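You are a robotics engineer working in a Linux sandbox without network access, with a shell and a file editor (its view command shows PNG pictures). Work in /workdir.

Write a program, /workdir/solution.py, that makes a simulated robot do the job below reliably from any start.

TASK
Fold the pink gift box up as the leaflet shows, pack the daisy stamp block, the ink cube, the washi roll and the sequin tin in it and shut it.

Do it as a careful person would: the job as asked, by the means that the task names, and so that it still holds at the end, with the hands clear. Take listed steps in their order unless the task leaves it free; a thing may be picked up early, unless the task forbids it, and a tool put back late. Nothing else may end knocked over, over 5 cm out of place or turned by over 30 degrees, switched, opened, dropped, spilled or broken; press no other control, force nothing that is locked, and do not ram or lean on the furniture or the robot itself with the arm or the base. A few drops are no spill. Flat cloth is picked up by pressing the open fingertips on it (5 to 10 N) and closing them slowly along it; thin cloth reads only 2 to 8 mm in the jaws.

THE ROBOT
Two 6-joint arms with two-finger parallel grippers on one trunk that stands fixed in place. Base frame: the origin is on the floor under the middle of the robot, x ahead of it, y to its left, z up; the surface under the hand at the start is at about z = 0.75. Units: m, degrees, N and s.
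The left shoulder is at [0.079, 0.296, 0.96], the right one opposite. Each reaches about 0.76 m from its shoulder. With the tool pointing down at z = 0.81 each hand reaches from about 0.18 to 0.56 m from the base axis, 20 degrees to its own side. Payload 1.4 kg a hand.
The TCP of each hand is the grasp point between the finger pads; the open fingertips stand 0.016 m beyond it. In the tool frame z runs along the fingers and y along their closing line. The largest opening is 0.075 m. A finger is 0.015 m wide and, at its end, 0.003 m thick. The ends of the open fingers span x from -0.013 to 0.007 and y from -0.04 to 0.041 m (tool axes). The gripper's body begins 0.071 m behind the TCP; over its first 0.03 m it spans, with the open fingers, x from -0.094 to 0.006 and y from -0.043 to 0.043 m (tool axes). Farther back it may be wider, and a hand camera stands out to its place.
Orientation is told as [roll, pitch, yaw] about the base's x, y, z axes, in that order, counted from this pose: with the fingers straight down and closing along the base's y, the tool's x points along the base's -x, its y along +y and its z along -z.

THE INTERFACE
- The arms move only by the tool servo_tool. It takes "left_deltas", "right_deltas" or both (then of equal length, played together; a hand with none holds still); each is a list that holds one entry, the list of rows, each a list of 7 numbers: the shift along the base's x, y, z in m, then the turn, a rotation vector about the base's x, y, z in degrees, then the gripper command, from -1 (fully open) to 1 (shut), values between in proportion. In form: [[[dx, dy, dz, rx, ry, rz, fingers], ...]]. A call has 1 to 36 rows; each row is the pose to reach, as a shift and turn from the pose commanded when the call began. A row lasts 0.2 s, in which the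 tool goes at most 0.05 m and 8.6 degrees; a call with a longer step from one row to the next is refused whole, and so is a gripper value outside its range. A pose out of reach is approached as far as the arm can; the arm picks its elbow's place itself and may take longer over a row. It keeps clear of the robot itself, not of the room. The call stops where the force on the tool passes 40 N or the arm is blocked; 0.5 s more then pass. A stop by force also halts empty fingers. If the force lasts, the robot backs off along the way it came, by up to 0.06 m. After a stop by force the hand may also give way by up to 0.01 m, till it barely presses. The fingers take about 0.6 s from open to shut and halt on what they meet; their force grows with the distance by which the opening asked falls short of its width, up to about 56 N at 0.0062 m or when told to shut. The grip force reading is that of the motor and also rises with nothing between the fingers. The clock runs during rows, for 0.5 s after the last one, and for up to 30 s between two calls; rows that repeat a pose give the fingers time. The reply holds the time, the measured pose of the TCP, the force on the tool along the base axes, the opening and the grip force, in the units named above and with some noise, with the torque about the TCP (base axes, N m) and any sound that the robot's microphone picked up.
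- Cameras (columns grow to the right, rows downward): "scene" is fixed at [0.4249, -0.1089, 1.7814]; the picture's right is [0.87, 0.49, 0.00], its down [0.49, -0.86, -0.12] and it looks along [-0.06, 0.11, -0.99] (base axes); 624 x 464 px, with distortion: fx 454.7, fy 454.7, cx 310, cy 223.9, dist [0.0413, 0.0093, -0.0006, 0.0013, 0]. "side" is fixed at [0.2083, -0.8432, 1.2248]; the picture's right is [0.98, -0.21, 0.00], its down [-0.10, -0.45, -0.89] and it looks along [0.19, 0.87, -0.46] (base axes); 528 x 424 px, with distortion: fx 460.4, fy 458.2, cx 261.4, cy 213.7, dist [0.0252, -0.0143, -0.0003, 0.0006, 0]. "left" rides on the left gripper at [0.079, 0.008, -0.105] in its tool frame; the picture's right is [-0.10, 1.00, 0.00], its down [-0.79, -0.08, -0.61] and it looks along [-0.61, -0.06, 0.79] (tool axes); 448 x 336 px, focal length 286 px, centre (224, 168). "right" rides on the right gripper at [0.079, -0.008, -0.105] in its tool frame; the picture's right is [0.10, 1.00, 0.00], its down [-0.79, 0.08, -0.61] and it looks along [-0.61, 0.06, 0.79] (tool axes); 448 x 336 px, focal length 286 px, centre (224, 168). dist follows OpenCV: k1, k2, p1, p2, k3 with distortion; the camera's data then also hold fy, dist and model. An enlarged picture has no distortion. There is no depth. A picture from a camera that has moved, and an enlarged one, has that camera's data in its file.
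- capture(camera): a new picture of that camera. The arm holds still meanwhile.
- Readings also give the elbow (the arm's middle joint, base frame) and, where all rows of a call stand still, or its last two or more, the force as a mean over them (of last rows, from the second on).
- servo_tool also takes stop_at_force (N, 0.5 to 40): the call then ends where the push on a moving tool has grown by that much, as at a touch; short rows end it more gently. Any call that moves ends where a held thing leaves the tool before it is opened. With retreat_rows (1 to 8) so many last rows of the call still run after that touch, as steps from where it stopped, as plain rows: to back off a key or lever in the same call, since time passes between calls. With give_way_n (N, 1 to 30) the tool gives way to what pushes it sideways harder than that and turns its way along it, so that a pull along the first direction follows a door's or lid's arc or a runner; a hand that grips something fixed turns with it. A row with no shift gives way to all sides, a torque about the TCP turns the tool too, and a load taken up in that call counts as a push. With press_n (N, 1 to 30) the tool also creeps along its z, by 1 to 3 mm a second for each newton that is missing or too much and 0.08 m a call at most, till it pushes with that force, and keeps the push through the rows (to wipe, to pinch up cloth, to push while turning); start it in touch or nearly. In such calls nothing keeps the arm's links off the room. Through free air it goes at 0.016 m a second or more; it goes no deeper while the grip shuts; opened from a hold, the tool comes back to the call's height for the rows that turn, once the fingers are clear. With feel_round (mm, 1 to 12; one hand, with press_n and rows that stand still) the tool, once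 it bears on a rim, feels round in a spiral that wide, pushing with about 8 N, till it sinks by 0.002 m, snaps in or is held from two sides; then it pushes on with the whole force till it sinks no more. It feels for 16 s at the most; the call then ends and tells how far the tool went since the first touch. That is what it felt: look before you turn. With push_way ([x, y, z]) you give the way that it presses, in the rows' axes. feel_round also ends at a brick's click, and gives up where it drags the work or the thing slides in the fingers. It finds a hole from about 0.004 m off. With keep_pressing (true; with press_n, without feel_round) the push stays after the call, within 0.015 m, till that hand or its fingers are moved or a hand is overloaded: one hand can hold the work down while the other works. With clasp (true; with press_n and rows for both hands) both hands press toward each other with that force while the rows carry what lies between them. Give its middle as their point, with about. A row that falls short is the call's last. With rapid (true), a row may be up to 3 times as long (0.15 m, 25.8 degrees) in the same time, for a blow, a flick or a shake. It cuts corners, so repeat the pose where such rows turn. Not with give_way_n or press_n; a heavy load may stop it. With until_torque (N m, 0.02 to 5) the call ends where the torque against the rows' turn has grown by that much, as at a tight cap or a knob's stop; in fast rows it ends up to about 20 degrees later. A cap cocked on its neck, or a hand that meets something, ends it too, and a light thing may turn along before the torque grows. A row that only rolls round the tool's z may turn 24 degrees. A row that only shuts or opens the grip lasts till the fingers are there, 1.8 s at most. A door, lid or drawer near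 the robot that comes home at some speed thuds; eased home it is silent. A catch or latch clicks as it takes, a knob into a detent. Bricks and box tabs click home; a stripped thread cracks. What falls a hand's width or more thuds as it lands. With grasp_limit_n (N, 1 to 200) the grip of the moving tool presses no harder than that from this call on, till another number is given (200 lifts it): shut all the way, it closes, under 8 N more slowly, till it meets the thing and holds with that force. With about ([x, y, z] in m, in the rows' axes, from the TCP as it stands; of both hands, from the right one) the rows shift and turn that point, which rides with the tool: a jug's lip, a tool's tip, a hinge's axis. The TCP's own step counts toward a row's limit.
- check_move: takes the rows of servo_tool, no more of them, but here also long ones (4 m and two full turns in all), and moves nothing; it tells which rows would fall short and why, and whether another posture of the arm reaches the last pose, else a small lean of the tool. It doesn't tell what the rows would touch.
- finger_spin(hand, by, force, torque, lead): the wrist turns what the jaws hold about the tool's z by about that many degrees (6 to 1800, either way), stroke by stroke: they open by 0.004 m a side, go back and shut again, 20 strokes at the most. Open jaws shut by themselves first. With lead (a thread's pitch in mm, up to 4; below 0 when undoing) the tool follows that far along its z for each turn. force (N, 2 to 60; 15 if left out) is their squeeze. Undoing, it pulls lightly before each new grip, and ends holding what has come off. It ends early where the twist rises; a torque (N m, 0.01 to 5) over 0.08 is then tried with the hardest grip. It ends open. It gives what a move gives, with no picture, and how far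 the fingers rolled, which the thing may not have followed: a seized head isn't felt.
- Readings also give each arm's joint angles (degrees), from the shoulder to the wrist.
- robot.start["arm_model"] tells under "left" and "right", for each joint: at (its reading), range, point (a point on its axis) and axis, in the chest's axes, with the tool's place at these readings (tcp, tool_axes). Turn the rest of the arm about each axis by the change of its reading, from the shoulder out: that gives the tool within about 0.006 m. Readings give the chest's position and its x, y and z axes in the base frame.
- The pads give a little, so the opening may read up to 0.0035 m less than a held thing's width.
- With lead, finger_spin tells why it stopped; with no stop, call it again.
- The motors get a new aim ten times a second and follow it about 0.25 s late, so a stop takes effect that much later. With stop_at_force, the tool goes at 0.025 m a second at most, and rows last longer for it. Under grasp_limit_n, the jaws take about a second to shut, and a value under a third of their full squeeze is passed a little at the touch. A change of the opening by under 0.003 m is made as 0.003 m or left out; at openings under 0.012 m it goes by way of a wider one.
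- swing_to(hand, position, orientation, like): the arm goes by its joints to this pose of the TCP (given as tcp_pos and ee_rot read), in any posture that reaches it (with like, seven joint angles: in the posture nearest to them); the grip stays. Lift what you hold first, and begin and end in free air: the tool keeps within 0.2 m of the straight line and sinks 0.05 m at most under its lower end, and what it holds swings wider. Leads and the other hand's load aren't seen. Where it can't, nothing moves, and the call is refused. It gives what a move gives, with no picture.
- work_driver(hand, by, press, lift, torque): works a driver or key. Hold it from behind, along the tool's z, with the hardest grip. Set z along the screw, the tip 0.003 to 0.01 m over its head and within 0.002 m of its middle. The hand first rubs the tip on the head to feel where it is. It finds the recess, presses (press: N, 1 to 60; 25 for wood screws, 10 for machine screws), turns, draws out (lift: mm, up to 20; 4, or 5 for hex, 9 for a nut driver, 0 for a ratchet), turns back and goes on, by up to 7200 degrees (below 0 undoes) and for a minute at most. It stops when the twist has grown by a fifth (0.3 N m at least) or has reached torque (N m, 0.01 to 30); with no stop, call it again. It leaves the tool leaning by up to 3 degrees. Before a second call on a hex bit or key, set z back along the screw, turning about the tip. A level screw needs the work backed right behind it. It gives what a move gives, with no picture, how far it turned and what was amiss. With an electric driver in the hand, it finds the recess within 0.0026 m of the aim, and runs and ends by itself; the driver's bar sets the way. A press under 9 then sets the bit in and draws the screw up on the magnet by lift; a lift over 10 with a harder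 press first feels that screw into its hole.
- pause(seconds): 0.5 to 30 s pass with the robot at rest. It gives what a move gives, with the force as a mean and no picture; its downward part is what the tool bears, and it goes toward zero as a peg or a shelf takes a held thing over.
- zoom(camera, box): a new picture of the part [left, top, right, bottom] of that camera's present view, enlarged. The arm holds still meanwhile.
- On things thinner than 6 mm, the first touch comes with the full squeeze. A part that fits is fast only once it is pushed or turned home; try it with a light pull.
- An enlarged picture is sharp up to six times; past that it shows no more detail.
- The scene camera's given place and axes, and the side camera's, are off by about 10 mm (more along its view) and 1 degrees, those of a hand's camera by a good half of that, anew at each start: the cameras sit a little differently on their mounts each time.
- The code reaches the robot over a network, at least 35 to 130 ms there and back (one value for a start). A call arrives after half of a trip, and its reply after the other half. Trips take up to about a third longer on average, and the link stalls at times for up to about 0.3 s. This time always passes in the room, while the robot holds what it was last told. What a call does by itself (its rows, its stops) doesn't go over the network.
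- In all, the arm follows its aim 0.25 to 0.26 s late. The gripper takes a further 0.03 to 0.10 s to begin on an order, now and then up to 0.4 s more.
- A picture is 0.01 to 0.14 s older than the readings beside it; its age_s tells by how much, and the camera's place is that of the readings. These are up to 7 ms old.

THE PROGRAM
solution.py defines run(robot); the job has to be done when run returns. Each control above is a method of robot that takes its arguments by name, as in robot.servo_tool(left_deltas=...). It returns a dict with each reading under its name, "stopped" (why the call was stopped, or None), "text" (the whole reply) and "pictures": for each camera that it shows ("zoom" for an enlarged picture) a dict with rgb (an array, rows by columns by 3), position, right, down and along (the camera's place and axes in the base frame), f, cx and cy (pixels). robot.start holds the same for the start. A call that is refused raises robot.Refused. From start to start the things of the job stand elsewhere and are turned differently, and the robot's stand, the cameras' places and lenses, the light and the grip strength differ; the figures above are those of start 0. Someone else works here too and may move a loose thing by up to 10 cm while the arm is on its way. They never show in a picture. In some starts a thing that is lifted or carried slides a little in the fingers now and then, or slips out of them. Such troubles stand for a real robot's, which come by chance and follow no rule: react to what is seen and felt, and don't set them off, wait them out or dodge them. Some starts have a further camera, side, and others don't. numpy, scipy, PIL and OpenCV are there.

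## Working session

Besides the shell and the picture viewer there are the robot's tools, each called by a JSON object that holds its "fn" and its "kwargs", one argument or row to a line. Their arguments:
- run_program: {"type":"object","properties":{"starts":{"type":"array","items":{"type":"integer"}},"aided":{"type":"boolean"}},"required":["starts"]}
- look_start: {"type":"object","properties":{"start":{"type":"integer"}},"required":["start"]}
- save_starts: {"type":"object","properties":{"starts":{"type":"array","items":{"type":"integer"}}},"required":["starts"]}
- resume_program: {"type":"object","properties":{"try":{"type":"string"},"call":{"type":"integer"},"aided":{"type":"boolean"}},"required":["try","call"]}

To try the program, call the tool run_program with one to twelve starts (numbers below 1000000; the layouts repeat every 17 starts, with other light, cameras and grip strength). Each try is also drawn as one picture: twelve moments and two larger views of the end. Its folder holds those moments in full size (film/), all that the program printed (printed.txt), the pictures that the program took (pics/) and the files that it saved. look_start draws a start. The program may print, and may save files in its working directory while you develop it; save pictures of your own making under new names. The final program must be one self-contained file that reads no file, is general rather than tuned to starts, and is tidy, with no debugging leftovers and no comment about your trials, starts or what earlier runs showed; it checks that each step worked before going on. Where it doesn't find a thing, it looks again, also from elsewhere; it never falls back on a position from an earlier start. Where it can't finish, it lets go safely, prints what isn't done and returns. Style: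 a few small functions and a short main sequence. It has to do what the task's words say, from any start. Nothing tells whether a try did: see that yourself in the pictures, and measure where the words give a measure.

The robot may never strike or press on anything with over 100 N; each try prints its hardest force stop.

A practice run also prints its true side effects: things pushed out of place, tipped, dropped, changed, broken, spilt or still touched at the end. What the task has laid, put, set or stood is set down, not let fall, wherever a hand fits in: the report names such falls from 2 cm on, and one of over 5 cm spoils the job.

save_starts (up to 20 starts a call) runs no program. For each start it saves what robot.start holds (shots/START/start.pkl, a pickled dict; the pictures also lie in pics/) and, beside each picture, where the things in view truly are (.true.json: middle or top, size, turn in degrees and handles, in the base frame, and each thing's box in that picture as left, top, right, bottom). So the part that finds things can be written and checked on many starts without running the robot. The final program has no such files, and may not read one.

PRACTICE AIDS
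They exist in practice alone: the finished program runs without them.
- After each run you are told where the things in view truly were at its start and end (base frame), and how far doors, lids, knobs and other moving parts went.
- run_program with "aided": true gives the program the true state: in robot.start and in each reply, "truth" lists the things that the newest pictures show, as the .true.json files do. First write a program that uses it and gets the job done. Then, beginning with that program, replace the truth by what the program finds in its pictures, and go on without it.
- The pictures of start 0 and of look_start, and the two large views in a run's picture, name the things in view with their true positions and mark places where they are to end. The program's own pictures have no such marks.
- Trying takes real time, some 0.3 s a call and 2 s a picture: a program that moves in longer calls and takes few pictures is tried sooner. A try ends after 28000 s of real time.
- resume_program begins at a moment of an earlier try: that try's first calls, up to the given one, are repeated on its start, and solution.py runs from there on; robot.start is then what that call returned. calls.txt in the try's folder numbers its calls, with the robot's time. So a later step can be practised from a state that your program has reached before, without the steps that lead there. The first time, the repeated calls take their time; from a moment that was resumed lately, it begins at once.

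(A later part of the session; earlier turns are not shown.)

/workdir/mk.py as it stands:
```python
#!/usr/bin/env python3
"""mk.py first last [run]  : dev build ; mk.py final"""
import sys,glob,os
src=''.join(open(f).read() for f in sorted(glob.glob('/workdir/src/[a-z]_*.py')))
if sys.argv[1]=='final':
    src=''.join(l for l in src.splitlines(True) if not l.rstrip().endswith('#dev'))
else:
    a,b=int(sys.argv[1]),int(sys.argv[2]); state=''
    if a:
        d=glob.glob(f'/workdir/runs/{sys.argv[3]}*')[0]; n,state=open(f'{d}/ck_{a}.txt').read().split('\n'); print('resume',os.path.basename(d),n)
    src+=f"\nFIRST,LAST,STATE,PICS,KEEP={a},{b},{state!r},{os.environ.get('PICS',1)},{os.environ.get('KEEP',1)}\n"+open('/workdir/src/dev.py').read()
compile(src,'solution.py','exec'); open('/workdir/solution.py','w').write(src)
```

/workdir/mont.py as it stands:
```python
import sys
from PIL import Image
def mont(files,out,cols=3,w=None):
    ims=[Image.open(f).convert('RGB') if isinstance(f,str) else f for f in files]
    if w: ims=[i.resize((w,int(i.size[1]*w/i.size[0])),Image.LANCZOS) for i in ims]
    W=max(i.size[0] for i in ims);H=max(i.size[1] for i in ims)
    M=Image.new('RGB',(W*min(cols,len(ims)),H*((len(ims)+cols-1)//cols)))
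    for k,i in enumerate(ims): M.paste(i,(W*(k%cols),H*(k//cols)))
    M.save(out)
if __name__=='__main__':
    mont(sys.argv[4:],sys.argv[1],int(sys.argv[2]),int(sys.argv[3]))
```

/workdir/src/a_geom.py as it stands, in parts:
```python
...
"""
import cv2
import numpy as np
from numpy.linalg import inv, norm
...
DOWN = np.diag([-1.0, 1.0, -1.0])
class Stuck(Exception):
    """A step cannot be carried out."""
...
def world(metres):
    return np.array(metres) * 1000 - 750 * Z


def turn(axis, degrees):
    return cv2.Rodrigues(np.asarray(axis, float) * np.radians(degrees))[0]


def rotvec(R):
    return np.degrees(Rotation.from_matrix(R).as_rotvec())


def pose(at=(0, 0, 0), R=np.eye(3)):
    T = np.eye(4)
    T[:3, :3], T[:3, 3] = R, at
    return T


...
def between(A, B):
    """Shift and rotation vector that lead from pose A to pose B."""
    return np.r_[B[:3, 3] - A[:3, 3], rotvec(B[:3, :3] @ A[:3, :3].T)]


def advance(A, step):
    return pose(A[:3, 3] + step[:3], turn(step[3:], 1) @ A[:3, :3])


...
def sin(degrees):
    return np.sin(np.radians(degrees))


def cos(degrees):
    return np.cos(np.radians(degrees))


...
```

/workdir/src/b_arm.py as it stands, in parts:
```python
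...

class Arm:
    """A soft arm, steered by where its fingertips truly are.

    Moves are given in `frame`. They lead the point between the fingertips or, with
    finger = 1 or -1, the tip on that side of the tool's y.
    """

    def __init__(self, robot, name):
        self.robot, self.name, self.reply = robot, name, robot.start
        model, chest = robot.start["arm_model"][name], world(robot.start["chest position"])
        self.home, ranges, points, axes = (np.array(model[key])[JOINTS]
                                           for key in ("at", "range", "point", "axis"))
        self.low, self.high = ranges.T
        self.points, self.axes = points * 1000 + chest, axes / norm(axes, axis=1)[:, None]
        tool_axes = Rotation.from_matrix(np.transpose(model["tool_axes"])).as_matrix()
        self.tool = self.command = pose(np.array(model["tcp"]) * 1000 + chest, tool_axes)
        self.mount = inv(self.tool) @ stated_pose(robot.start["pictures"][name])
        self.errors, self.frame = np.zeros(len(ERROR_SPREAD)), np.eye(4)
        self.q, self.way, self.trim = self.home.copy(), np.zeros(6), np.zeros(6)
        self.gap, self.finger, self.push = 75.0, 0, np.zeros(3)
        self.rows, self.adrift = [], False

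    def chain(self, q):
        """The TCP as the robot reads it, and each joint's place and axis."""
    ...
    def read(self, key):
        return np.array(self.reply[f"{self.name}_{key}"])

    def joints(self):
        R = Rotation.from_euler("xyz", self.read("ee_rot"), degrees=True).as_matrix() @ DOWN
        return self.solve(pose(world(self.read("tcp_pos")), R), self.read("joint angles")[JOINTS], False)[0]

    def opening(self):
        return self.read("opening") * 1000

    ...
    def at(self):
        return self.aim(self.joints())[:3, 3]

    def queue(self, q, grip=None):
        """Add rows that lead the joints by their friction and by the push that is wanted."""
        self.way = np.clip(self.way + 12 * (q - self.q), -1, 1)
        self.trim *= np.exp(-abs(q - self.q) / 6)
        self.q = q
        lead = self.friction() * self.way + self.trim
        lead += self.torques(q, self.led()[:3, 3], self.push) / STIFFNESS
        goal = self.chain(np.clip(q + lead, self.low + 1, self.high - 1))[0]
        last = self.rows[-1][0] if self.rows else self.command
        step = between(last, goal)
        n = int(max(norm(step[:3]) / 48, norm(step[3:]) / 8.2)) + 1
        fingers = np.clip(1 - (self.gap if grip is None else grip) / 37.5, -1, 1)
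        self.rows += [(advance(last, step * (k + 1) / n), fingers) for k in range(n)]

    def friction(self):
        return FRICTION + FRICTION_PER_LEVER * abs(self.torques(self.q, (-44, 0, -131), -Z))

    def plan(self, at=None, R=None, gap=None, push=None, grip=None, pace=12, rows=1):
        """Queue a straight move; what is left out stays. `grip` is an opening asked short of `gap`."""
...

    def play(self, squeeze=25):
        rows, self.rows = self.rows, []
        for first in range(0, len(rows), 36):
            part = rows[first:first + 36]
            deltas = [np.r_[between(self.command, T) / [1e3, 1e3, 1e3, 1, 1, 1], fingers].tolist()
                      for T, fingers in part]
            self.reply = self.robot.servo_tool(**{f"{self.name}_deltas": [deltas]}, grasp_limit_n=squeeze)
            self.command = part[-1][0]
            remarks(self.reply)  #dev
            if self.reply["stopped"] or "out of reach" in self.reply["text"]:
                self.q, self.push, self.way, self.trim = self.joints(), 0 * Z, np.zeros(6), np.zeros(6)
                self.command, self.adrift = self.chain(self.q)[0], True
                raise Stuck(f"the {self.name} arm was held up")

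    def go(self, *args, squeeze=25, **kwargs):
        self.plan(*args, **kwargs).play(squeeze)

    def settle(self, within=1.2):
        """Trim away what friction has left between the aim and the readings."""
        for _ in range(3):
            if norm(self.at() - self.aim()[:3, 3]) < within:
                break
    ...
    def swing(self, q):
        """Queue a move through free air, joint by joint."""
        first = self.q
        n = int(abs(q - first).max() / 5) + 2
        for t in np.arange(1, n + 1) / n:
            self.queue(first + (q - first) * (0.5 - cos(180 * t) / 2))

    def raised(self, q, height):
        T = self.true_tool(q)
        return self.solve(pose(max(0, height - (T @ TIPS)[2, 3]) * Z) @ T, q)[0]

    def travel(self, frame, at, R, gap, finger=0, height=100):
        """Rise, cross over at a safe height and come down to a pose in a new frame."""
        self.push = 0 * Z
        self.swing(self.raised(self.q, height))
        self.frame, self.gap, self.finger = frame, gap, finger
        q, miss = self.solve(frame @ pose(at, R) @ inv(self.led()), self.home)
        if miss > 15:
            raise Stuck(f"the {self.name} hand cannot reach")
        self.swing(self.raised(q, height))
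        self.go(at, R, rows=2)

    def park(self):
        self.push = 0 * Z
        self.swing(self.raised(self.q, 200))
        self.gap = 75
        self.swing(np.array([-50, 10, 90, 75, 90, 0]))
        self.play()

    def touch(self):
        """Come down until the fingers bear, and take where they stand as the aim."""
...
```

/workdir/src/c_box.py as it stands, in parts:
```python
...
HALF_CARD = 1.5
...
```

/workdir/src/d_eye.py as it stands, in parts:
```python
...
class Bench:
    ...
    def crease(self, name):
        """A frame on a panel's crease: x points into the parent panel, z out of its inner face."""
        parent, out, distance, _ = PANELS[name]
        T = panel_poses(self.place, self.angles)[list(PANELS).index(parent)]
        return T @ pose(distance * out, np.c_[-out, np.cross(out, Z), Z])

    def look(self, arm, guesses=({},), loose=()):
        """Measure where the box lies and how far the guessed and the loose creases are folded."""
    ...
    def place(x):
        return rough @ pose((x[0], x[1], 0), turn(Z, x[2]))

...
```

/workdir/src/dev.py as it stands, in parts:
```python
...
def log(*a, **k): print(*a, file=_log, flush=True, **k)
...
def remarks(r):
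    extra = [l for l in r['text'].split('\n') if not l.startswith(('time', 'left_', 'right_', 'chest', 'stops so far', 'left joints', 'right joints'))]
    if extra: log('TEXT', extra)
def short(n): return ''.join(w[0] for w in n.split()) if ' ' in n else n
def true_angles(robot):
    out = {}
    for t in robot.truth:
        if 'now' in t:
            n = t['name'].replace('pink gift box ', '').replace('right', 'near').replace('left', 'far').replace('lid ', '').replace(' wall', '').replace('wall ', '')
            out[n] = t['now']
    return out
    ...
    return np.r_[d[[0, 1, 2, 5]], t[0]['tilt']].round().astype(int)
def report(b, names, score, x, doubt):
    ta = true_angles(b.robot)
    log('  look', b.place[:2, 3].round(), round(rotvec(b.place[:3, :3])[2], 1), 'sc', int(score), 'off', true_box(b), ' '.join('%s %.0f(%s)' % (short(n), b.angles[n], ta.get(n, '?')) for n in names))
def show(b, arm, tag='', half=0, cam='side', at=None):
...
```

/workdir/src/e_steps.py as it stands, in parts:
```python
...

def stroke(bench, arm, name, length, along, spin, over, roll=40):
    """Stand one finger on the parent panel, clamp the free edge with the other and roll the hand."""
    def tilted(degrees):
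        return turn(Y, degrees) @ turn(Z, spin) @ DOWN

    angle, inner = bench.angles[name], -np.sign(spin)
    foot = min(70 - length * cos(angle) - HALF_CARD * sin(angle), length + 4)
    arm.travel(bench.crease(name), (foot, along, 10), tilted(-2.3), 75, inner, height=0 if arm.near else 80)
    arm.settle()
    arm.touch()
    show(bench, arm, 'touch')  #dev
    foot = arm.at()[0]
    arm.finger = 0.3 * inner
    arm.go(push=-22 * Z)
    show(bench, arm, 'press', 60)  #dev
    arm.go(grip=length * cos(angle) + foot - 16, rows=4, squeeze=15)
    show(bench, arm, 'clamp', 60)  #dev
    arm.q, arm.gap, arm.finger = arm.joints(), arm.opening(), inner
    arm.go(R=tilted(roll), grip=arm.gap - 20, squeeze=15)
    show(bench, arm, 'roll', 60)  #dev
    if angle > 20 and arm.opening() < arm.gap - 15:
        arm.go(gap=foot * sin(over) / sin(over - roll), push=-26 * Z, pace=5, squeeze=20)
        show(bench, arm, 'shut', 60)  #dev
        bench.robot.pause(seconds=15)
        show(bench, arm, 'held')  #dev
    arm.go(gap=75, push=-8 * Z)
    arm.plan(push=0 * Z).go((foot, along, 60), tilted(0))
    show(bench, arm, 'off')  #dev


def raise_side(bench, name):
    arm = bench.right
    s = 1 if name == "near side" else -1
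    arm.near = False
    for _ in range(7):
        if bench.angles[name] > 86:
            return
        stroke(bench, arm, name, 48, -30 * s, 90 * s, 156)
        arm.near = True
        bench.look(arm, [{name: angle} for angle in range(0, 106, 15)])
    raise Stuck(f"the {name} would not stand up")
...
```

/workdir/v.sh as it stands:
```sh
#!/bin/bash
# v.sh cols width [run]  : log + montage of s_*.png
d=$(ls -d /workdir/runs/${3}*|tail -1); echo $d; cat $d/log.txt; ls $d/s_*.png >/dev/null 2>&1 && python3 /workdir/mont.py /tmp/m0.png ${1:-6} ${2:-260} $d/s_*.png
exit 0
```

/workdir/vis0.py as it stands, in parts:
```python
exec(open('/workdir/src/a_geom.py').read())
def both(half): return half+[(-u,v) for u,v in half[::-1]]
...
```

```bash
cd /workdir && python3 - <<'E'
import re
p='src/b_arm.py'; s=open(p).read()
a=s.index("        goal = self.chain(np.clip(q + lead"); b=s.index("    def friction(self)")
s=s[:a]+'''        goal = self.chain(np.clip(q + lead, self.low + 1, self.high - 1))[0]
        self.rows.append((goal, np.clip(1 - (self.gap if grip is None else grip) / 37.5, -1, 1)))

'''+s[b:]
s=s.replace('"""Add rows that lead the joints','"""Add a row that leads the joints')
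a=s.index("    def play(self"); b=s.index("    def go(self")
s=s[:a]+'''    def play(self, squeeze=25):
        """Send the queued rows. Where something leaves the grip, note it and go on."""
        rows, self.rows = self.rows, []
        while rows:
            rows = in_short_steps(self.command, rows)
            part = rows[:36]
            deltas = [np.r_[between(self.command, T) / [1e3, 1e3, 1e3, 1, 1, 1], fingers].tolist()
                      for T, fingers in part]
            self.reply = self.robot.servo_tool(**{f"{self.name}_deltas": [deltas]}, grasp_limit_n=squeeze)
            remarks(self.reply)  #dev
            self.command, done = part[-1][0], len(part)
            if self.reply["stopped"] or "out of reach" in self.reply["text"]:
                self.command = self.chain(self.joints())[0]
                lost = re.search(r"in row (\\d+).*left the tool", self.reply["text"])
                if not lost:
                    self.q, self.push, self.way, self.trim = self.joints(), 0 * Z, np.zeros(6), np.zeros(6)
                    raise Stuck(f"the {self.name} arm was held up")
                self.lost, done = True, min(int(lost[1]), len(rows) - 1)
            rows = rows[done:]

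'''+s[b:]
s=s.replace("self.rows, self.adrift = [], False","self.rows, self.lost = [], False")
s=s.replace('''class Arm:''','''def in_short_steps(last, rows):
    steps = []
    for goal, fingers in rows:
        step = between(last, goal)
        n = int(max(norm(step[:3]) / 48, norm(step[3:]) / 8.2)) + 1
        steps += [(advance(last, step * (k + 1) / n), fingers) for k in range(n)]
        last = goal
    return steps


class Arm:''')
open(p,'w').write(s)
p='src/e_steps.py'; s=open(p).read()
a=s.index("def stroke("); 
s=s[:a]+'''def stroke(bench, arm, name, length, along, spin, over, roll=40):
    """Stand one finger on the parent panel, clamp the free edge with the other and roll the hand."""
    def tilted(degrees):
        return turn(Y, degrees) @ turn(Z, spin) @ DOWN

    angle, inner = bench.angles[name], -np.sign(spin)
    flat = angle < 10
    foot = min(70 - length * cos(angle) - HALF_CARD * sin(angle), 0.75 * length)
    arm.travel(bench.crease(name), (foot, along, 10), tilted(-2.3 if flat else 2), 75, inner, height=0 if arm.near else 80)
    arm.settle()
    arm.touch()
    show(bench, arm, 'touch')  #dev
    foot = arm.at()[0]

    def span(tilt):
        rise = min(length * sin(angle) + foot * sin(tilt), 0.98 * length)
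        return foot * cos(tilt) + np.sqrt(length ** 2 - rise ** 2)

    if flat:
        arm.finger = 0.3 * inner
        arm.go(push=-22 * Z)
        arm.go(grip=span(0) - 16, rows=4, squeeze=15)
        arm.q, arm.gap, arm.finger = arm.joints(), arm.opening(), inner
    else:
        arm.plan(push=-22 * Z).go(gap=span(0))
    show(bench, arm, 'clamp')  #dev
    for tilt in np.linspace(0, roll, 11)[1:]:
        arm.plan(R=tilted(tilt), gap=span(tilt), grip=span(tilt) - 8)
    arm.play(squeeze=15)
    show(bench, arm, 'roll', 60)  #dev
    if angle > 20:
        arm.go(gap=foot * sin(over) / sin(over - roll), grip=foot * sin(over) / sin(over - roll), rows=6, squeeze=20)
        show(bench, arm, 'shut', 60)  #dev
        if arm.opening() < 28:
            bench.robot.pause(seconds=15)
            show(bench, arm, 'held')  #dev
    arm.go(gap=75, push=-8 * Z)
    arm.plan(push=0 * Z).go((foot, along, 60), tilted(0))
    show(bench, arm, 'off')  #dev


def raise_side(bench, name):
    arm = bench.right
    s = 1 if name == "near side" else -1
    arm.near = False
    for _ in range(5):
        if bench.angles[name] > 82:
            return
        stroke(bench, arm, name, 48, -30 * s, 90 * s, 160)
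        arm.near = True
        bench.look(arm, [{name: angle} for angle in range(0, 106, 15)])
    raise Stuck(f"the {name} would not stand up")


STEPS = [("prepare", prepare), ("near", lambda b: raise_side(b, "near side")), ("far", lambda b: raise_side(b, "far side"))]
'''
open(p,'w').write(s)
p='src/a_geom.py'; s=open(p).read()
s=s.replace("import cv2\n","import re\n\nimport cv2\n"); open(p,'w').write(s)
E
./mk.py 1 2 025
```

```text
resume 025_start9 38
```

{"fn": "resume_program", "kwargs": {
  "try": "025_start9",
  "call": 38,
  "aided": true
}}

```text
start 9: the program ran to its end; ended at 312 s after 124 calls; force stops 0; side effects: none; picture: runs/026_start9/film.png
truly, at the start (base frame, m): pink gift box middle [0.398, -0.153, 0.751], turned -177.0 degrees; daisy stamp block middle [0.499, 0.195, 0.768], turned -88.0 degrees; pink gift box inside top [0.398, -0.155, 0.753], turned -177.0 degrees; ink cube middle [0.497, 0.115, 0.768], turned -98.0 degrees; washi roll middle [0.409, 0.198, 0.768], turned 88.0 degrees; sequin tin middle [0.407, 0.118, 0.767], turned -82.0 degrees; order board middle [0.453, 0.156, 0.754], turned -92.0 degrees; pink gift box right front ear middle [0.272, -0.047, 0.751], turned to -0.0 degrees (shut 90.0, open 0.0); pink gift box right side middle [0.278, -0.16, 0.751], turned to 0.0 degrees (shut 90.0, open 0.0); pink gift box front wall middle [0.392, -0.043, 0.751], turned to -0.0 degrees (shut 90.0, open 0.0); pink gift box wall top middle [0.391, -0.015, 0.751], turned to -0.0 degrees (shut 90.0, open 0.0); pink gift box inner wall middle [0.389, 0.012, 0.751], turned to 0.0 degrees (shut 90.0, open 0.0); pink gift box right back ear middle [0.284, -0.27, 0.751], turned to 0.0 degrees (shut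 90.0, open 0.0); pink gift box back wall middle [0.404, -0.264, 0.751], turned to -0.0 degrees (shut 90.0, open 0.0); pink gift box left front ear middle [0.513, -0.035, 0.751], turned to -0.0 degrees (shut 90.0, open 0.0); pink gift box left side middle [0.519, -0.147, 0.751], turned to 0.0 degrees (shut 90.0, open 0.0)
truly, at the end (base frame, m): pink gift box middle [0.378, -0.154, 0.752], turned -175.0 degrees; daisy stamp block middle [0.499, 0.195, 0.768], turned -88.0 degrees; pink gift box inside top [0.378, -0.156, 0.753], turned -175.0 degrees; ink cube middle [0.497, 0.115, 0.768], turned -98.0 degrees; washi roll middle [0.409, 0.198, 0.768], turned 88.0 degrees; sequin tin middle [0.407, 0.118, 0.767], turned -82.0 degrees; pink gift box left side middle [0.478, -0.145, 0.775], turned to 81.6 degrees (shut 90.0, open 0.0); pink gift box left back ear middle [0.488, -0.255, 0.775], turned to -0.4 degrees (shut 90.0, open 0.0); pink gift box back wall middle [0.388, -0.265, 0.751], turned to -0.0 degrees (shut 90.0, open 0.0); pink gift box left front ear middle [0.467, -0.033, 0.775], turned to -0.4 degrees (shut 90.0, open 0.0); pink gift box front wall middle [0.368, -0.044, 0.752], turned to 0.0 degrees (shut 90.0, open 0.0); pink gift box left lid wing middle [0.508, -0.362, 0.752], turned to 0.0 degrees (shut 90.0, open 0.0); gift box leaflet middle [0.691, -0.169, 0.883], turned -92.0 degrees; pink gift box wall top middle [0.365, -0.017, 0.752], turned to -0.0 degrees (shut 90.0, open 0.0); pink gift box right side middle [0.277, -0.164, 0.775], turned to 78.7 degrees (shut 90.0, open 0.0); pink gift box right back ear middle [0.287, -0.273, 0.775], turned to -1.3 degrees (shut 90.0, open 0.0)
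truly, parts that move: pink gift box right front ear turns from 90 (shut) to 0 (open) degrees: -0 at the start, -1.5 to -0 on the way, -1.3 at the end; pink gift box right side turns from 90 (shut) to 0 (open) degrees: 0 at the start, 0 to 135 on the way, 78.7 at the end; pink gift box front wall turns from 90 (shut) to 0 (open) degrees: -0 at the start, -0 to 0.2 on the way, 0 at the end; pink gift box wall top turns from 90 (shut) to 0 (open) degrees: -0 at the start, -0 to -0 on the way, -0 at the end; pink gift box inner wall turns from 90 (shut) to 0 (open) degrees: 0 at the start, 0 to 0 on the way, -0 at the end; pink gift box right back ear turns from 90 (shut) to 0 (open) degrees: 0 at the start, -1.5 to 0 on the way, -1.3 at the end; pink gift box back wall turns from 90 (shut) to 0 (open) degrees: -0 at the start, -0 to 0.1 on the way, -0 at the end; pink gift box left front ear turns from 90 (shut) to 0 (open) degrees: -0 at the start, -6.4 to -0 on the way, -0.4 at the end
```

```bash
cd /workdir && ./v.sh 5 260
```

```text
/workdir/runs/026_start9
touch r [ 22 -31   3] e [0 0 0] F [0 1 7] Ty0.2 o75/0 box [0 0 0 0 0] 
clamp r [ 15 -31   1] e [0 0 0] F [ 1  0 26] Ty-0.1 o68/10 box [-3  0  0  0  0] 
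roll r [ 19 -30  -2] e [ 5  1 -3] F [-1  1 23] Ty-0.4 o56/6 box [-3  0  0  0  0] ns:57
off r [ 16 -33  59] e [-6 -3 -1] F [2 0 0] Ty0.0 o75/0 box [-1  0  1  0  0] ns:24
  look [ 385. -151.] 2.8 sc 411 off [0 0 1 0 0] ns 29(24.5)
touch r [ 28 -28   3] e [0 0 0] F [0 0 6] Ty-0.1 o75/0 box [0 0 0 0 0] 
clamp r [ 26 -29   1] e [-3  0 -2] F [-2  0 23] Ty-0.8 o72/12 box [-1  0  0  0  0] ns:26
roll r [ 29 -27   1] e [ 0  1 -1] F [-1  0 24] Ty-0.0 o51/6 box [-1  0  0  0  0] ns:91
shut r [ -2 -28  15] e [-31   0  12] F [-6  0 22] Ty-0.1 o32/13 box [1 0 0 0 0] ns:79
off r [ 24 -32  59] e [-4 -2 -1] F [2 0 0] Ty0.0 o75/0 box [10  1  1  0  0] ns:43
  look [ 395. -149.] 2.6 sc 380 off [1 0 1 0 0] ns 45(42.8)
touch r [ 34 -30   2] e [0 0 0] F [-1  1  8] Ty-0.2 o75/0 box [1 0 0 0 0] 
clamp r [ 32 -30   1] e [-2  0 -2] F [-1  2 22] Ty-0.8 o67/2 box [0 0 0 0 0] ns:47
roll r [ 39 -28  -4] e [ 5  2 -6] F [-2  0 22] Ty-0.2 o26/0 box [0 0 0 0 0] ns:128
TEXT ['stopped in row 5 (right hand): the held thing left the tool; the commanded pose is now the measured one']
shut r [ 24 -29  -2] e [-10   1  -4] F [-4  1 22] Ty0.2 o13/2 box [1 0 0 0 0] nbe:-1 nfe:-1 ns:135
held r [ 24 -29  -2] e [-10   1  -4] F [-4  1 22] Ty0.2 o13/2 box [1 0 0 0 0] 
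off r [ 32 -32  54] e [-2 -2 -6] F [1 0 0] Ty0.0 o75/0 box [2 0 1 0 0] ns:79
  look [ 394. -150.] 2.6 sc 350 off [2 0 1 0 0] ns 103(79.4)
== done 1 near call 89 sim 187 real 151
touch r [22 28  1] e [0 0 0] F [1 1 4] Ty0.1 o75/0 box [2 0 1 0 0] 
clamp r [24 27 -3] e [0 0 0] F [-3 -1 24] Ty-0.9 o72/12 box [2 0 0 0 0] 
roll r [28 30 -5] e [ 5  3 -1] F [ 2  0 24] Ty-0.4 o57/5 box [0 0 1 0 0] fs:59
off r [ 8 26 52] e [-14  -4  -8] F [3 0 0] Ty0.0 o75/0 box [-1  1  1  0  0] fs:27
  look [ 392. -150.] 2.8 sc 268 off [2 0 1 0 0] fs 26(26.8)
touch r [23 29  1] e [0 0 0] F [-1  0  6] Ty-0.2 o75/0 box [-1 -1  0  0  0] fs:25
clamp r [24 26 -1] e [ 1 -2 -2] F [-2  0 20] Ty-0.8 o67/2 box [-1 -1  0  0  0] fs:26
roll r [27 30 -3] e [ 4  1 -4] F [-1  0 18] Ty-0.1 o47/5 box [-4 -1  0  0  0] fs:78
shut r [14 30  5] e [-9  1  4] F [ 2  2 29] Ty-0.4 o38/19 box [-15   0   0   1   0] fs:71
off r [ 9 26 52] e [-14  -4  -8] F [3 0 0] Ty0.0 o75/0 box [-16   1   1   1   0] fs:38
  look [ 373. -150.] 3.6 sc 236 off [2 0 1 0 0] fs 38(37.5)
touch r [31 28  1] e [0 0 0] F [2 0 6] Ty-0.2 o75/0 box [1 0 0 0 0] fs:36
clamp r [29 25 -1] e [-1 -3 -2] F [-2  0 20] Ty-0.7 o70/7 box [1 0 0 0 0] fs:39
roll r [38 32 -8] e [  8   3 -10] F [ 6 -2 29] Ty-0.2 o27/0 box [1 0 0 0 0] fs:123
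shut r [25 28 -3] e [-5  0 -4] F [-1  0 21] Ty0.2 o11/6 box [1 0 0 0 0] fbe:-3 ffe:-3 fs:136
held r [25 28 -3] e [-5  0 -4] F [-1  0 21] Ty0.2 o11/6 box [1 0 0 0 0] 
off r [26 28 52] e [-4 -2 -8] F [3 1 0] Ty0.0 o75/0 box [1 0 0 0 0] fbe:-1 ffe:-1 fs:81
  look [ 374. -150.] 3.5 sc 220 off [0 0 0 0 0] fs 80(80.9)
touch r [37 31  1] e [0 0 0] F [1 1 4] Ty-0.2 o75/0 box [0 0 0 0 0] 
clamp r [35 30 -1] e [-2 -1 -2] F [-2  0 20] Ty-0.5 o49/0 box [2 0 0 0 0] 
roll r [48 37 -9] e [ 12   5 -10] F [ 5 -2 27] Ty-0.3 o29/0 box [2 0 0 0 0] fs:130
TEXT ['stopped in row 6 (right hand): the held thing left the tool; the commanded pose is now the measured one']
shut r [34 33 -4] e [-3  2 -6] F [ 1  1 22] Ty0.3 o14/7 box [-2 -2  0  1  0] fbe:-4 ffe:-4 fs:137
held r [34 33 -4] e [-3  2 -6] F [ 1  1 22] Ty0.3 o14/7 box [-2 -2  0  1  0] fbe:-6 ffe:-6 fs:138
off r [35 29 52] e [-1 -1 -8] F [3 0 0] Ty0.0 o75/0 box [-8 -1  1  1  0] fbe:-0 ffe:-0 fs:82
  look [ 366. -151.] 5.1 sc 182 off [0 0 1 0 0] fs 92(81.6)
== done 2 far call 162 sim 312 real 285
```

View /tmp/m0.png

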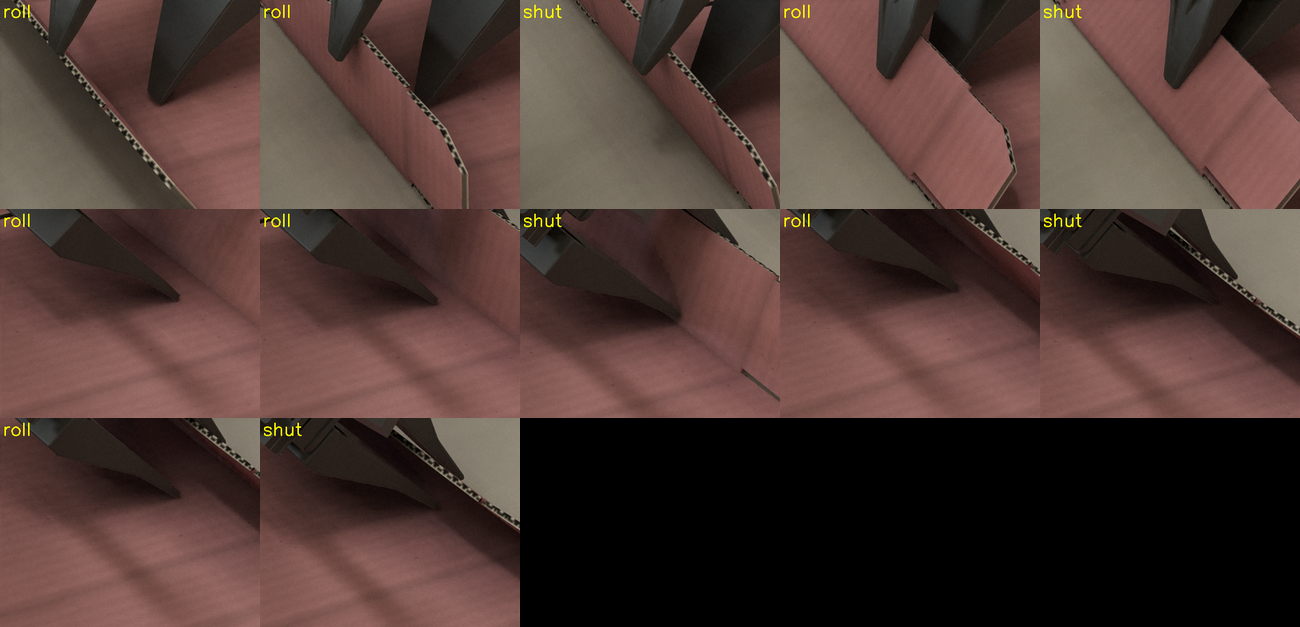

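```bash
cd /workdir
python3 - <<'E'
p='src/e_steps.py'; s=open(p).read()
a=s.index("STEPS = ")
s=s[:a]+'''def hold(bench, arm, at, R):
    """Press the card to the table with both open fingertips."""
    arm.travel(bench.place, (*at, 10), R, 75)
    arm.touch()
    arm.go(push=-22 * Z)
    show(bench, arm, 'hold')  #dev


def fold_ear(bench, arm, su, sv, over):
    """Sweep an ear round with one finger and pinch it toward its side wall."""
    out, inward, reach = sv * Y, -su * X, 40
    hinge = np.array([96.5 * su, 83.3 * sv, 16]) + 6.5 * out
    R = turn(X, -4 * sv) @ turn(Z, 90 * sv) @ DOWN
    arm.travel(bench.place, hinge + reach * out - 28 * inward, R, 55, su * sv, height=75)
    arm.settle(2)
    for angle in np.linspace(0, over, 11):
        depth = reach * sin(angle) - HALF_CARD * cos(angle)
        arm.plan(hinge + (reach * cos(angle) + HALF_CARD * sin(angle)) * out + depth * inward,
                 gap=depth + HALF_CARD if angle > 90 else 50, pace=8)
        if round(angle) % 30 == 0: arm.play(); show(bench, arm, round(angle), 70 * (angle > 100), at=hinge)  #dev
    arm.play()
    bench.robot.pause(seconds=10)
    show(bench, arm, 'held')  #dev
    arm.plan(hinge + 10 * out + 50 * inward, gap=70).go(hinge + 10 * out + 50 * inward + 55 * Z)
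    show(bench, arm, 'off', 70, at=hinge)  #dev


def ears(bench):
    cheat(bench)  #dev
    hold(bench, bench.left, (0, 142), DOWN)
    fold_ear(bench, bench.right, -1, -1, 150)
    fold_ear(bench, bench.right, 1, -1, 150)
    bench.right.park()
    for su in (-1, 1):
        hold(bench, bench.left, (-52 * su, 160), turn(X, -15) @ turn(Z, -90) @ DOWN)
        fold_ear(bench, bench.right, su, 1, 150)
        bench.right.park()


STEPS = [("prepare", prepare), ("near", lambda b: raise_side(b, "near side")), ("far", lambda b: raise_side(b, "far side")), ("ears", ears)]
'''
open(p,'w').write(s)
p='src/dev.py'; s=open(p).read()
s=s.replace("def report(",'''def cheat(b):
    b.robot.capture(camera='scene')
    b.angles.update({k: v for k, v in true_angles(b.robot).items() if k in b.angles})
    t = [t for t in b.robot.truth if t['name'] == 'pink gift box']
    b.place = b.to_mine @ pose(world(t[0]['centre']) * [1, 1, 0], turn(Z, t[0]['yaw'] - 180)); b.place[2, 3] = 0
    log('cheat', b.place[:2, 3], rotvec(b.place[:3, :3])[2].round(), ' '.join('%s:%.0f' % (short(k), v) for k, v in b.angles.items() if abs(v) > 1))
def report(''')
open(p,'w').write(s)
E
./mk.py 3 3 026; tail -3 runs/026_start9/calls.txt | cut -c1-200
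```

```text
resume 026_start9 162
160 311.9 s servo_tool
161 311.9 s zoom
162 312.0 s capture
```

{"fn": "resume_program", "kwargs": {
  "try": "026_start9",
  "call": 162,
  "aided": true
}}

```text
start 9: the program ran to its end; ended at 324 s after 7 calls; force stops 0; side effects: kit box inner is still touched; picture: runs/027_start9/film.png
truly, at the start (base frame, m): pink gift box middle [0.398, -0.153, 0.751], turned -177.0 degrees; daisy stamp block middle [0.499, 0.195, 0.768], turned -88.0 degrees; pink gift box inside top [0.398, -0.155, 0.753], turned -177.0 degrees; ink cube middle [0.497, 0.115, 0.768], turned -98.0 degrees; washi roll middle [0.409, 0.198, 0.768], turned 88.0 degrees; sequin tin middle [0.407, 0.118, 0.767], turned -82.0 degrees; order board middle [0.453, 0.156, 0.754], turned -92.0 degrees; pink gift box right front ear middle [0.272, -0.047, 0.751], turned to -0.0 degrees (shut 90.0, open 0.0); pink gift box right side middle [0.278, -0.16, 0.751], turned to 0.0 degrees (shut 90.0, open 0.0); pink gift box front wall middle [0.392, -0.043, 0.751], turned to -0.0 degrees (shut 90.0, open 0.0); pink gift box wall top middle [0.391, -0.015, 0.751], turned to -0.0 degrees (shut 90.0, open 0.0); pink gift box inner wall middle [0.389, 0.012, 0.751], turned to 0.0 degrees (shut 90.0, open 0.0); pink gift box right back ear middle [0.284, -0.27, 0.751], turned to 0.0 degrees (shut 90.0, open 0.0); pink gift box back wall middle [0.404, -0.264, 0.751], turned to -0.0 degrees (shut 90.0, open 0.0); pink gift box left front ear middle [0.513, -0.035, 0.751], turned to -0.0 degrees (shut 90.0, open 0.0); pink gift box left side middle [0.519, -0.147, 0.751], turned to 0.0 degrees (shut 90.0, open 0.0)
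truly, at the end (base frame, m): pink gift box middle [0.378, -0.154, 0.752], turned -175.0 degrees; daisy stamp block middle [0.499, 0.195, 0.768], turned -88.0 degrees; pink gift box inside top [0.378, -0.156, 0.753], turned -175.0 degrees; ink cube middle [0.497, 0.115, 0.768], turned -98.0 degrees; washi roll middle [0.409, 0.198, 0.768], turned 88.0 degrees; sequin tin middle [0.407, 0.118, 0.767], turned -82.0 degrees; pink gift box wall top middle [0.365, -0.017, 0.752], turned to -0.0 degrees (shut 90.0, open 0.0); pink gift box inner wall middle [0.363, 0.01, 0.752], turned to -0.0 degrees (shut 90.0, open 0.0); pink gift box front wall middle [0.368, -0.044, 0.752], turned to 0.0 degrees (shut 90.0, open 0.0); pink gift box left side middle [0.478, -0.145, 0.775], turned to 81.5 degrees (shut 90.0, open 0.0); pink gift box left back ear middle [0.488, -0.255, 0.775], turned to -0.4 degrees (shut 90.0, open 0.0); pink gift box left front ear middle [0.467, -0.033, 0.775], turned to -0.4 degrees (shut 90.0, open 0.0); pink gift box right front ear middle [0.266, -0.052, 0.775], turned to -1.2 degrees (shut 90.0, open 0.0); pink gift box back wall middle [0.388, -0.265, 0.751], turned to -0.0 degrees (shut 90.0, open 0.0); pink gift box right side middle [0.277, -0.164, 0.775], turned to 78.7 degrees (shut 90.0, open 0.0); order board middle [0.453, 0.156, 0.754], turned -92.0 degrees
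truly, parts that move: pink gift box right front ear turns from 90 (shut) to 0 (open) degrees: -0 at the start, -1.5 to -0 on the way, -1.2 at the end; pink gift box right side turns from 90 (shut) to 0 (open) degrees: 0 at the start, 0 to 135 on the way, 78.7 at the end; pink gift box front wall turns from 90 (shut) to 0 (open) degrees: -0 at the start, -0 to 0.2 on the way, 0 at the end; pink gift box wall top turns from 90 (shut) to 0 (open) degrees: -0 at the start, -0 to -0 on the way, -0 at the end; pink gift box inner wall turns from 90 (shut) to 0 (open) degrees: 0 at the start, 0 to 0 on the way, -0 at the end; pink gift box right back ear turns from 90 (shut) to 0 (open) degrees: 0 at the start, -1.5 to 0 on the way, -1.3 at the end; pink gift box back wall turns from 90 (shut) to 0 (open) degrees: -0 at the start, -0 to 0.1 on the way, -0 at the end; pink gift box left front ear turns from 90 (shut) to 0 (open) degrees: -0 at the start, -6.4 to -0 on the way, -0.4 at the end
```

```bash
cd /workdir && ./v.sh 6 240
```

```text
/workdir/runs/027_start9
cheat [ 366.3 -151.3] 5.0 fs:82 ns:79 nbe:-1
TEXT ['left hand out of reach, approached as far as the arm can: row 1 (row 1: the arm would meet the other arm; short by 0.003 m and 0.0 degrees)']
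FAILED ears Stuck('the left arm was held up') 
```

View /tmp/m0.png

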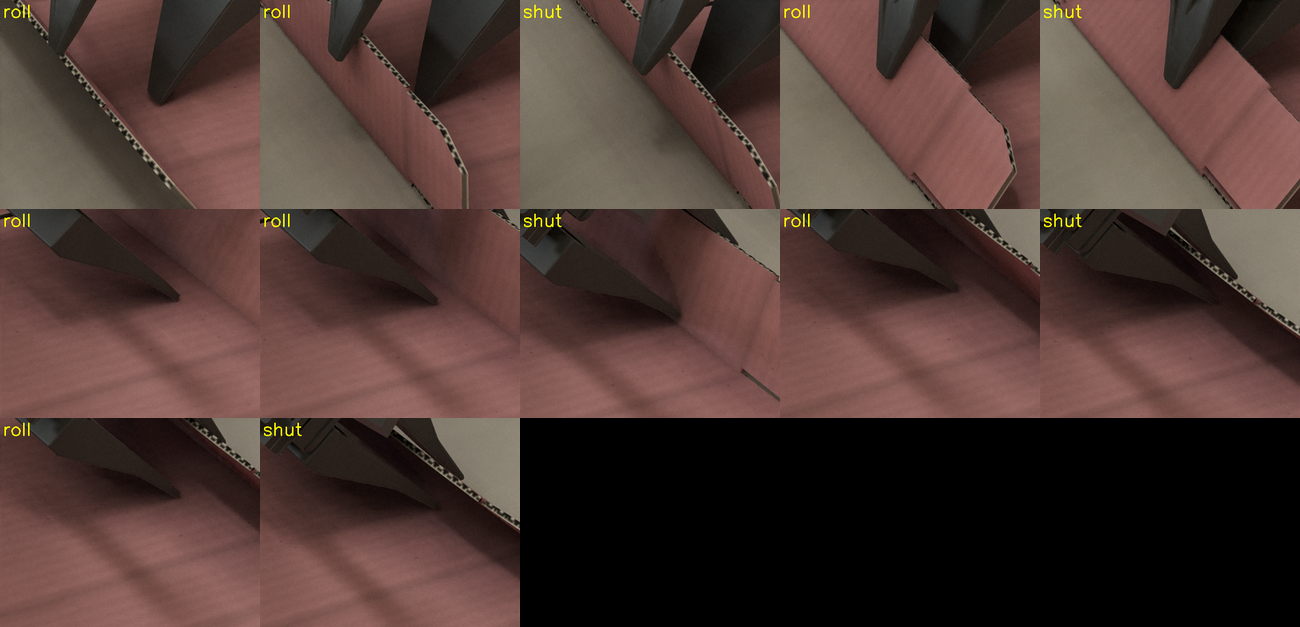

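```bash
cd /workdir && sed -i 's/^    hold(bench, bench.left, (0, 142), DOWN)/    bench.right.park()\n&/' src/e_steps.py && sed -i 's#^d=#rm -f /tmp/m0.png; d=#' v.sh && ./mk.py 3 3 026
```

```text
resume 026_start9 162
```

{"fn": "resume_program", "kwargs": {
  "try": "026_start9",
  "call": 162,
  "aided": true
}}

```text
start 9: the program ran to its end; ended at 415 s after 46 calls; force stops 0; side effects: kit box inner is still touched; picture: runs/028_start9/film.png
truly, at the start (base frame, m): pink gift box middle [0.398, -0.153, 0.751], turned -177.0 degrees; daisy stamp block middle [0.499, 0.195, 0.768], turned -88.0 degrees; pink gift box inside top [0.398, -0.155, 0.753], turned -177.0 degrees; ink cube middle [0.497, 0.115, 0.768], turned -98.0 degrees; washi roll middle [0.409, 0.198, 0.768], turned 88.0 degrees; sequin tin middle [0.407, 0.118, 0.767], turned -82.0 degrees; order board middle [0.453, 0.156, 0.754], turned -92.0 degrees; pink gift box right front ear middle [0.272, -0.047, 0.751], turned to -0.0 degrees (shut 90.0, open 0.0); pink gift box right side middle [0.278, -0.16, 0.751], turned to 0.0 degrees (shut 90.0, open 0.0); pink gift box front wall middle [0.392, -0.043, 0.751], turned to -0.0 degrees (shut 90.0, open 0.0); pink gift box wall top middle [0.391, -0.015, 0.751], turned to -0.0 degrees (shut 90.0, open 0.0); pink gift box inner wall middle [0.389, 0.012, 0.751], turned to 0.0 degrees (shut 90.0, open 0.0); pink gift box right back ear middle [0.284, -0.27, 0.751], turned to 0.0 degrees (shut 90.0, open 0.0); pink gift box back wall middle [0.404, -0.264, 0.751], turned to -0.0 degrees (shut 90.0, open 0.0); pink gift box left front ear middle [0.513, -0.035, 0.751], turned to -0.0 degrees (shut 90.0, open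 0.0); pink gift box left side middle [0.519, -0.147, 0.751], turned to 0.0 degrees (shut 90.0, open 0.0)
truly, at the end (base frame, m): pink gift box middle [0.38, -0.153, 0.752], turned -174.0 degrees; daisy stamp block middle [0.499, 0.195, 0.768], turned -88.0 degrees; pink gift box inside top [0.38, -0.154, 0.753], turned -174.0 degrees; ink cube middle [0.497, 0.115, 0.768], turned -98.0 degrees; washi roll middle [0.409, 0.198, 0.768], turned 88.0 degrees; sequin tin middle [0.407, 0.118, 0.767], turned -82.0 degrees; pink gift box inner wall middle [0.362, 0.011, 0.751], turned to 0.1 degrees (shut 90.0, open 0.0); pink gift box wall top middle [0.365, -0.015, 0.751], turned to -0.1 degrees (shut 90.0, open 0.0); pink gift box left front ear middle [0.468, -0.03, 0.775], turned to -0.4 degrees (shut 90.0, open 0.0); pink gift box front wall middle [0.368, -0.043, 0.752], turned to -0.0 degrees (shut 90.0, open 0.0); pink gift box right side middle [0.278, -0.164, 0.775], turned to 75.9 degrees (shut 90.0, open 0.0); pink gift box right back ear middle [0.313, -0.241, 0.781], turned to 95.1 degrees (shut 90.0, open 0.0); pink gift box right front ear middle [0.265, -0.052, 0.775], turned to -1.2 degrees (shut 90.0, open 0.0); order board middle [0.453, 0.156, 0.754], turned -92.0 degrees; pink gift box left side middle [0.48, -0.142, 0.775], turned to 79.2 degrees (shut 90.0, open 0.0); pink gift box back wall middle [0.392, -0.263, 0.752], turned to -0.2 degrees (shut 90.0, open 0.0)
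truly, parts that move: pink gift box right front ear turns from 90 (shut) to 0 (open) degrees: -0 at the start, -1.2 to -0 on the way, -1.2 at the end; pink gift box right side turns from 90 (shut) to 0 (open) degrees: 0 at the start, 0 to 90.9 on the way, 75.9 at the end; pink gift box front wall turns from 90 (shut) to 0 (open) degrees: -0 at the start, -0 to 0.1 on the way, -0 at the end; pink gift box wall top turns from 90 (shut) to 0 (open) degrees: -0 at the start, -0.1 to -0 on the way, -0.1 at the end; pink gift box inner wall turns from 90 (shut) to 0 (open) degrees: 0 at the start, 0 to 0.1 on the way, 0.1 at the end; pink gift box right back ear turns from 90 (shut) to 0 (open) degrees: 0 at the start, -1.3 to 159.6 on the way, 95.1 at the end; pink gift box back wall turns from 90 (shut) to 0 (open) degrees: -0 at the start, -0.2 to -0 on the way, -0.2 at the end; pink gift box left front ear turns from 90 (shut) to 0 (open) degrees: -0 at the start, -0.4 to -0 on the way, -0.4 at the end
```

```bash
cd /workdir && ./v.sh 6 240
```

```text
/workdir/runs/028_start9
cheat [ 366.3 -151.3] 5.0 fs:82 ns:79 nbe:-1
hold l [ -1 142  -4] e [-2  2 -5] F [ 1 -3 24] Ty0.1 o75/0 box [0 0 1 0 0] fs:82 nfe:-1 ns:79
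0 r [-114 -126   12] e [-16   4  -4] F [-2 -1  1] Ty-0.1 o50/0 box [0 0 1 0 0] nbe:6
30 r [ -98 -123   11] e [-20   2  -5] F [-2 -1  2] Ty-0.1 o50/0 box [0 0 0 0 0] nbe:19 ns:89
60 r [ -84 -113    9] e [-22  -1  -7] F [-2 -1  2] Ty-0.0 o50/0 box [0 0 1 0 0] nbe:45 ns:91
90 r [-76 -93   9] e [-19  -2  -7] F [-2 -2  2] Ty0.0 o50/0 box [0 0 1 0 0] nbe:82 ns:89
120 r [-78 -76   9] e [-17  -5  -7] F [ 1 -1 -2] Ty0.0 o37/0 box [0 0 1 0 0] nbe:125 ns:80
150 r [-87 -62   8] e [-11  -6  -8] F [ 2 -1 -1] Ty0.0 o23/1 box [0 0 1 0 0] nbe:159 ns:76
held r [-87 -62   8] e [-11  -6  -8] F [ 2 -1 -1] Ty0.0 o23/1 box [0 0 1 0 0] nbe:160
off r [ -52 -105   65] e [-6 -5 -6] F [-1  1 -1] Ty-0.0 o70/0 box [0 0 1 0 0] nbe:95
0 r [  89 -130    4] e [ -9   0 -12] F [3 0 0] Ty0.1 o50/0 box [0 0 1 0 0] fbe:24 fs:92
30 r [  69 -126    5] e [ -9  -1 -11] F [ 4 -1  0] Ty0.0 o50/0 box [0 0 1 0 0] fbe:43
60 r [  55 -115    5] e [ -8  -4 -11] F [ 3 -1  0] Ty0.0 o50/0 box [0 0 1 0 0] fbe:61 fs:91
90 r [ 48 -95   6] e [ -9  -4 -10] F [ 2 -2 -1] Ty0.0 o50/0 box [0 0 1 0 0] fbe:83 fs:90
120 r [ 54 -86   5] e [ -8 -15 -11] F [-1 -5  1] Ty0.0 o37/0 box [0 0 1 0 0] fbe:92 fs:86
150 r [ 64 -84   5] e [-11 -28 -11] F [-3 -7  3] Ty-0.0 o23/0 box [0 0 1 0 0] fbe:100 fs:84
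held r [ 64 -84   5] e [-11 -28 -11] F [-3 -7  3] Ty-0.0 o23/0 box [0 1 1 1 0] 
off r [  40 -107   59] e [ -6  -7 -12] F [-1  1  0] Ty-0.0 o70/0 box [2 1 1 1 0] fbe:57 fs:79
hold l [ 45 160  -4] e [-6  2 -6] F [-1 -1 24] Ty-0.7 o75/0 box [2 1 1 1 0] 
TEXT ['right hand out of reach, approached as far as the arm can: row 27 (row 27: the arm would meet the other arm; short by 0.011 m and 3.0 degrees)', 'the right forearm leant on something, up to 14 N']
FAILED ears Stuck('the right arm was held up') 
```

View /tmp/m0.png

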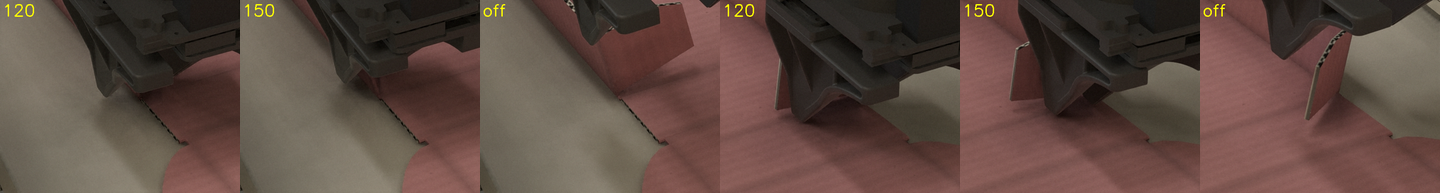

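```bash
cd /workdir
python3 - <<'E'
p='src/b_arm.py'; s=open(p).read()
s=s.replace("self.rows, self.lost = [], False","self.rows, self.lost, self.adrift = [], False, False")
s=s.replace("self.command = self.chain(self.joints())[0]\n","self.command, self.adrift = self.chain(self.joints())[0], True\n")
s=s.replace('''    def travel(self''','''    def rise(self, height):
        """Go up into free air. After a stop the commanded pose is unknown, so it is set anew there."""
        self.push = 0 * Z
        self.swing(self.raised(self.q, height))
        if self.adrift:
            self.play()
            self.reply = self.robot.swing_to(
                hand=self.name, position=(self.command[:3, 3] / 1000 + 0.75 * Z).tolist(),
                orientation=Rotation.from_matrix(self.command[:3, :3] @ DOWN).as_euler("xyz", degrees=True).tolist(),
                like=self.read("joint angles").tolist())
            remarks(self.reply)  #dev
            self.adrift = False

    def travel(self''')
s=s.replace('''        self.push = 0 * Z
        self.swing(self.raised(self.q, height))
        self.frame''','''        self.rise(height)
        self.frame''')
s=s.replace('''        self.push = 0 * Z
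        self.swing(self.raised(self.q, 200))''','''        self.rise(200)''')
open(p,'w').write(s)
p='src/e_steps.py'; s=open(p).read()
a=s.index("def hold("); b=s.index("STEPS = ")
s=s[:a]+'''def from_end(sv, tilt=20):
    """The hand closes across the box and leans toward the front (sv = 1) or the back."""
    return turn(X, -tilt * sv) @ turn(Z, -90 * sv) @ DOWN


def hold(bench, arm, at, R):
    """Press the card to the table with both open fingertips."""
    arm.travel(bench.place, (*at, 10), R, 60)
    arm.touch()
    arm.go(push=-22 * Z)
    show(bench, arm, 'hold')  #dev


def fold_ear(bench, arm, su, sv, over):
    """Sweep an ear round with one finger and pinch it toward its side wall."""
    out, inward, reach = sv * Y, -su * X, 38
    hinge = np.array([96.5 * su, 83.3 * sv, 20]) + 16 * out
    arm.travel(bench.place, hinge + 25 * out - 28 * inward, from_end(sv), 56, -su * sv, height=75)
    arm.settle(2)
    show(bench, arm, 'start')  #dev
    for angle in np.linspace(0, over, 11):
        depth = reach * sin(angle) - HALF_CARD * cos(angle)
        arm.plan(hinge + min(25, reach * cos(angle) + HALF_CARD * sin(angle)) * out + depth * inward,
                 gap=depth + np.interp(angle, (105, 135), (18, HALF_CARD)) if angle > 90 else 56,
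                 push=2 * (cos(min(angle, 90)) * inward - sin(angle) * out), pace=8)
        if round(angle / over * 10) % 2 == 0: arm.play(); show(bench, arm, round(angle), 70 * (angle > 140), at=hinge)  #dev
    arm.play()
    bench.robot.pause(seconds=10)
    arm.plan(hinge + 5 * out + 45 * inward, gap=70, push=0 * Z).go(hinge + 5 * out + 45 * inward + 55 * Z)
    show(bench, arm, 'off', 70, at=hinge)  #dev


def ears(bench):
    cheat(bench); bench.right.adrift = True; bench.left.adrift = False  #dev
    for sv, arm, other in ((-1, bench.right, bench.left), (1, bench.left, bench.right)):
        arm.park()
        hold(bench, other, (0, -122 * sv), from_end(-sv))
        for su in (-1, 1):
            fold_ear(bench, arm, su, sv, 145)


'''+s[b:]
open(p,'w').write(s)
E
./mk.py 3 3 026
```

```text
resume 026_start9 162
```

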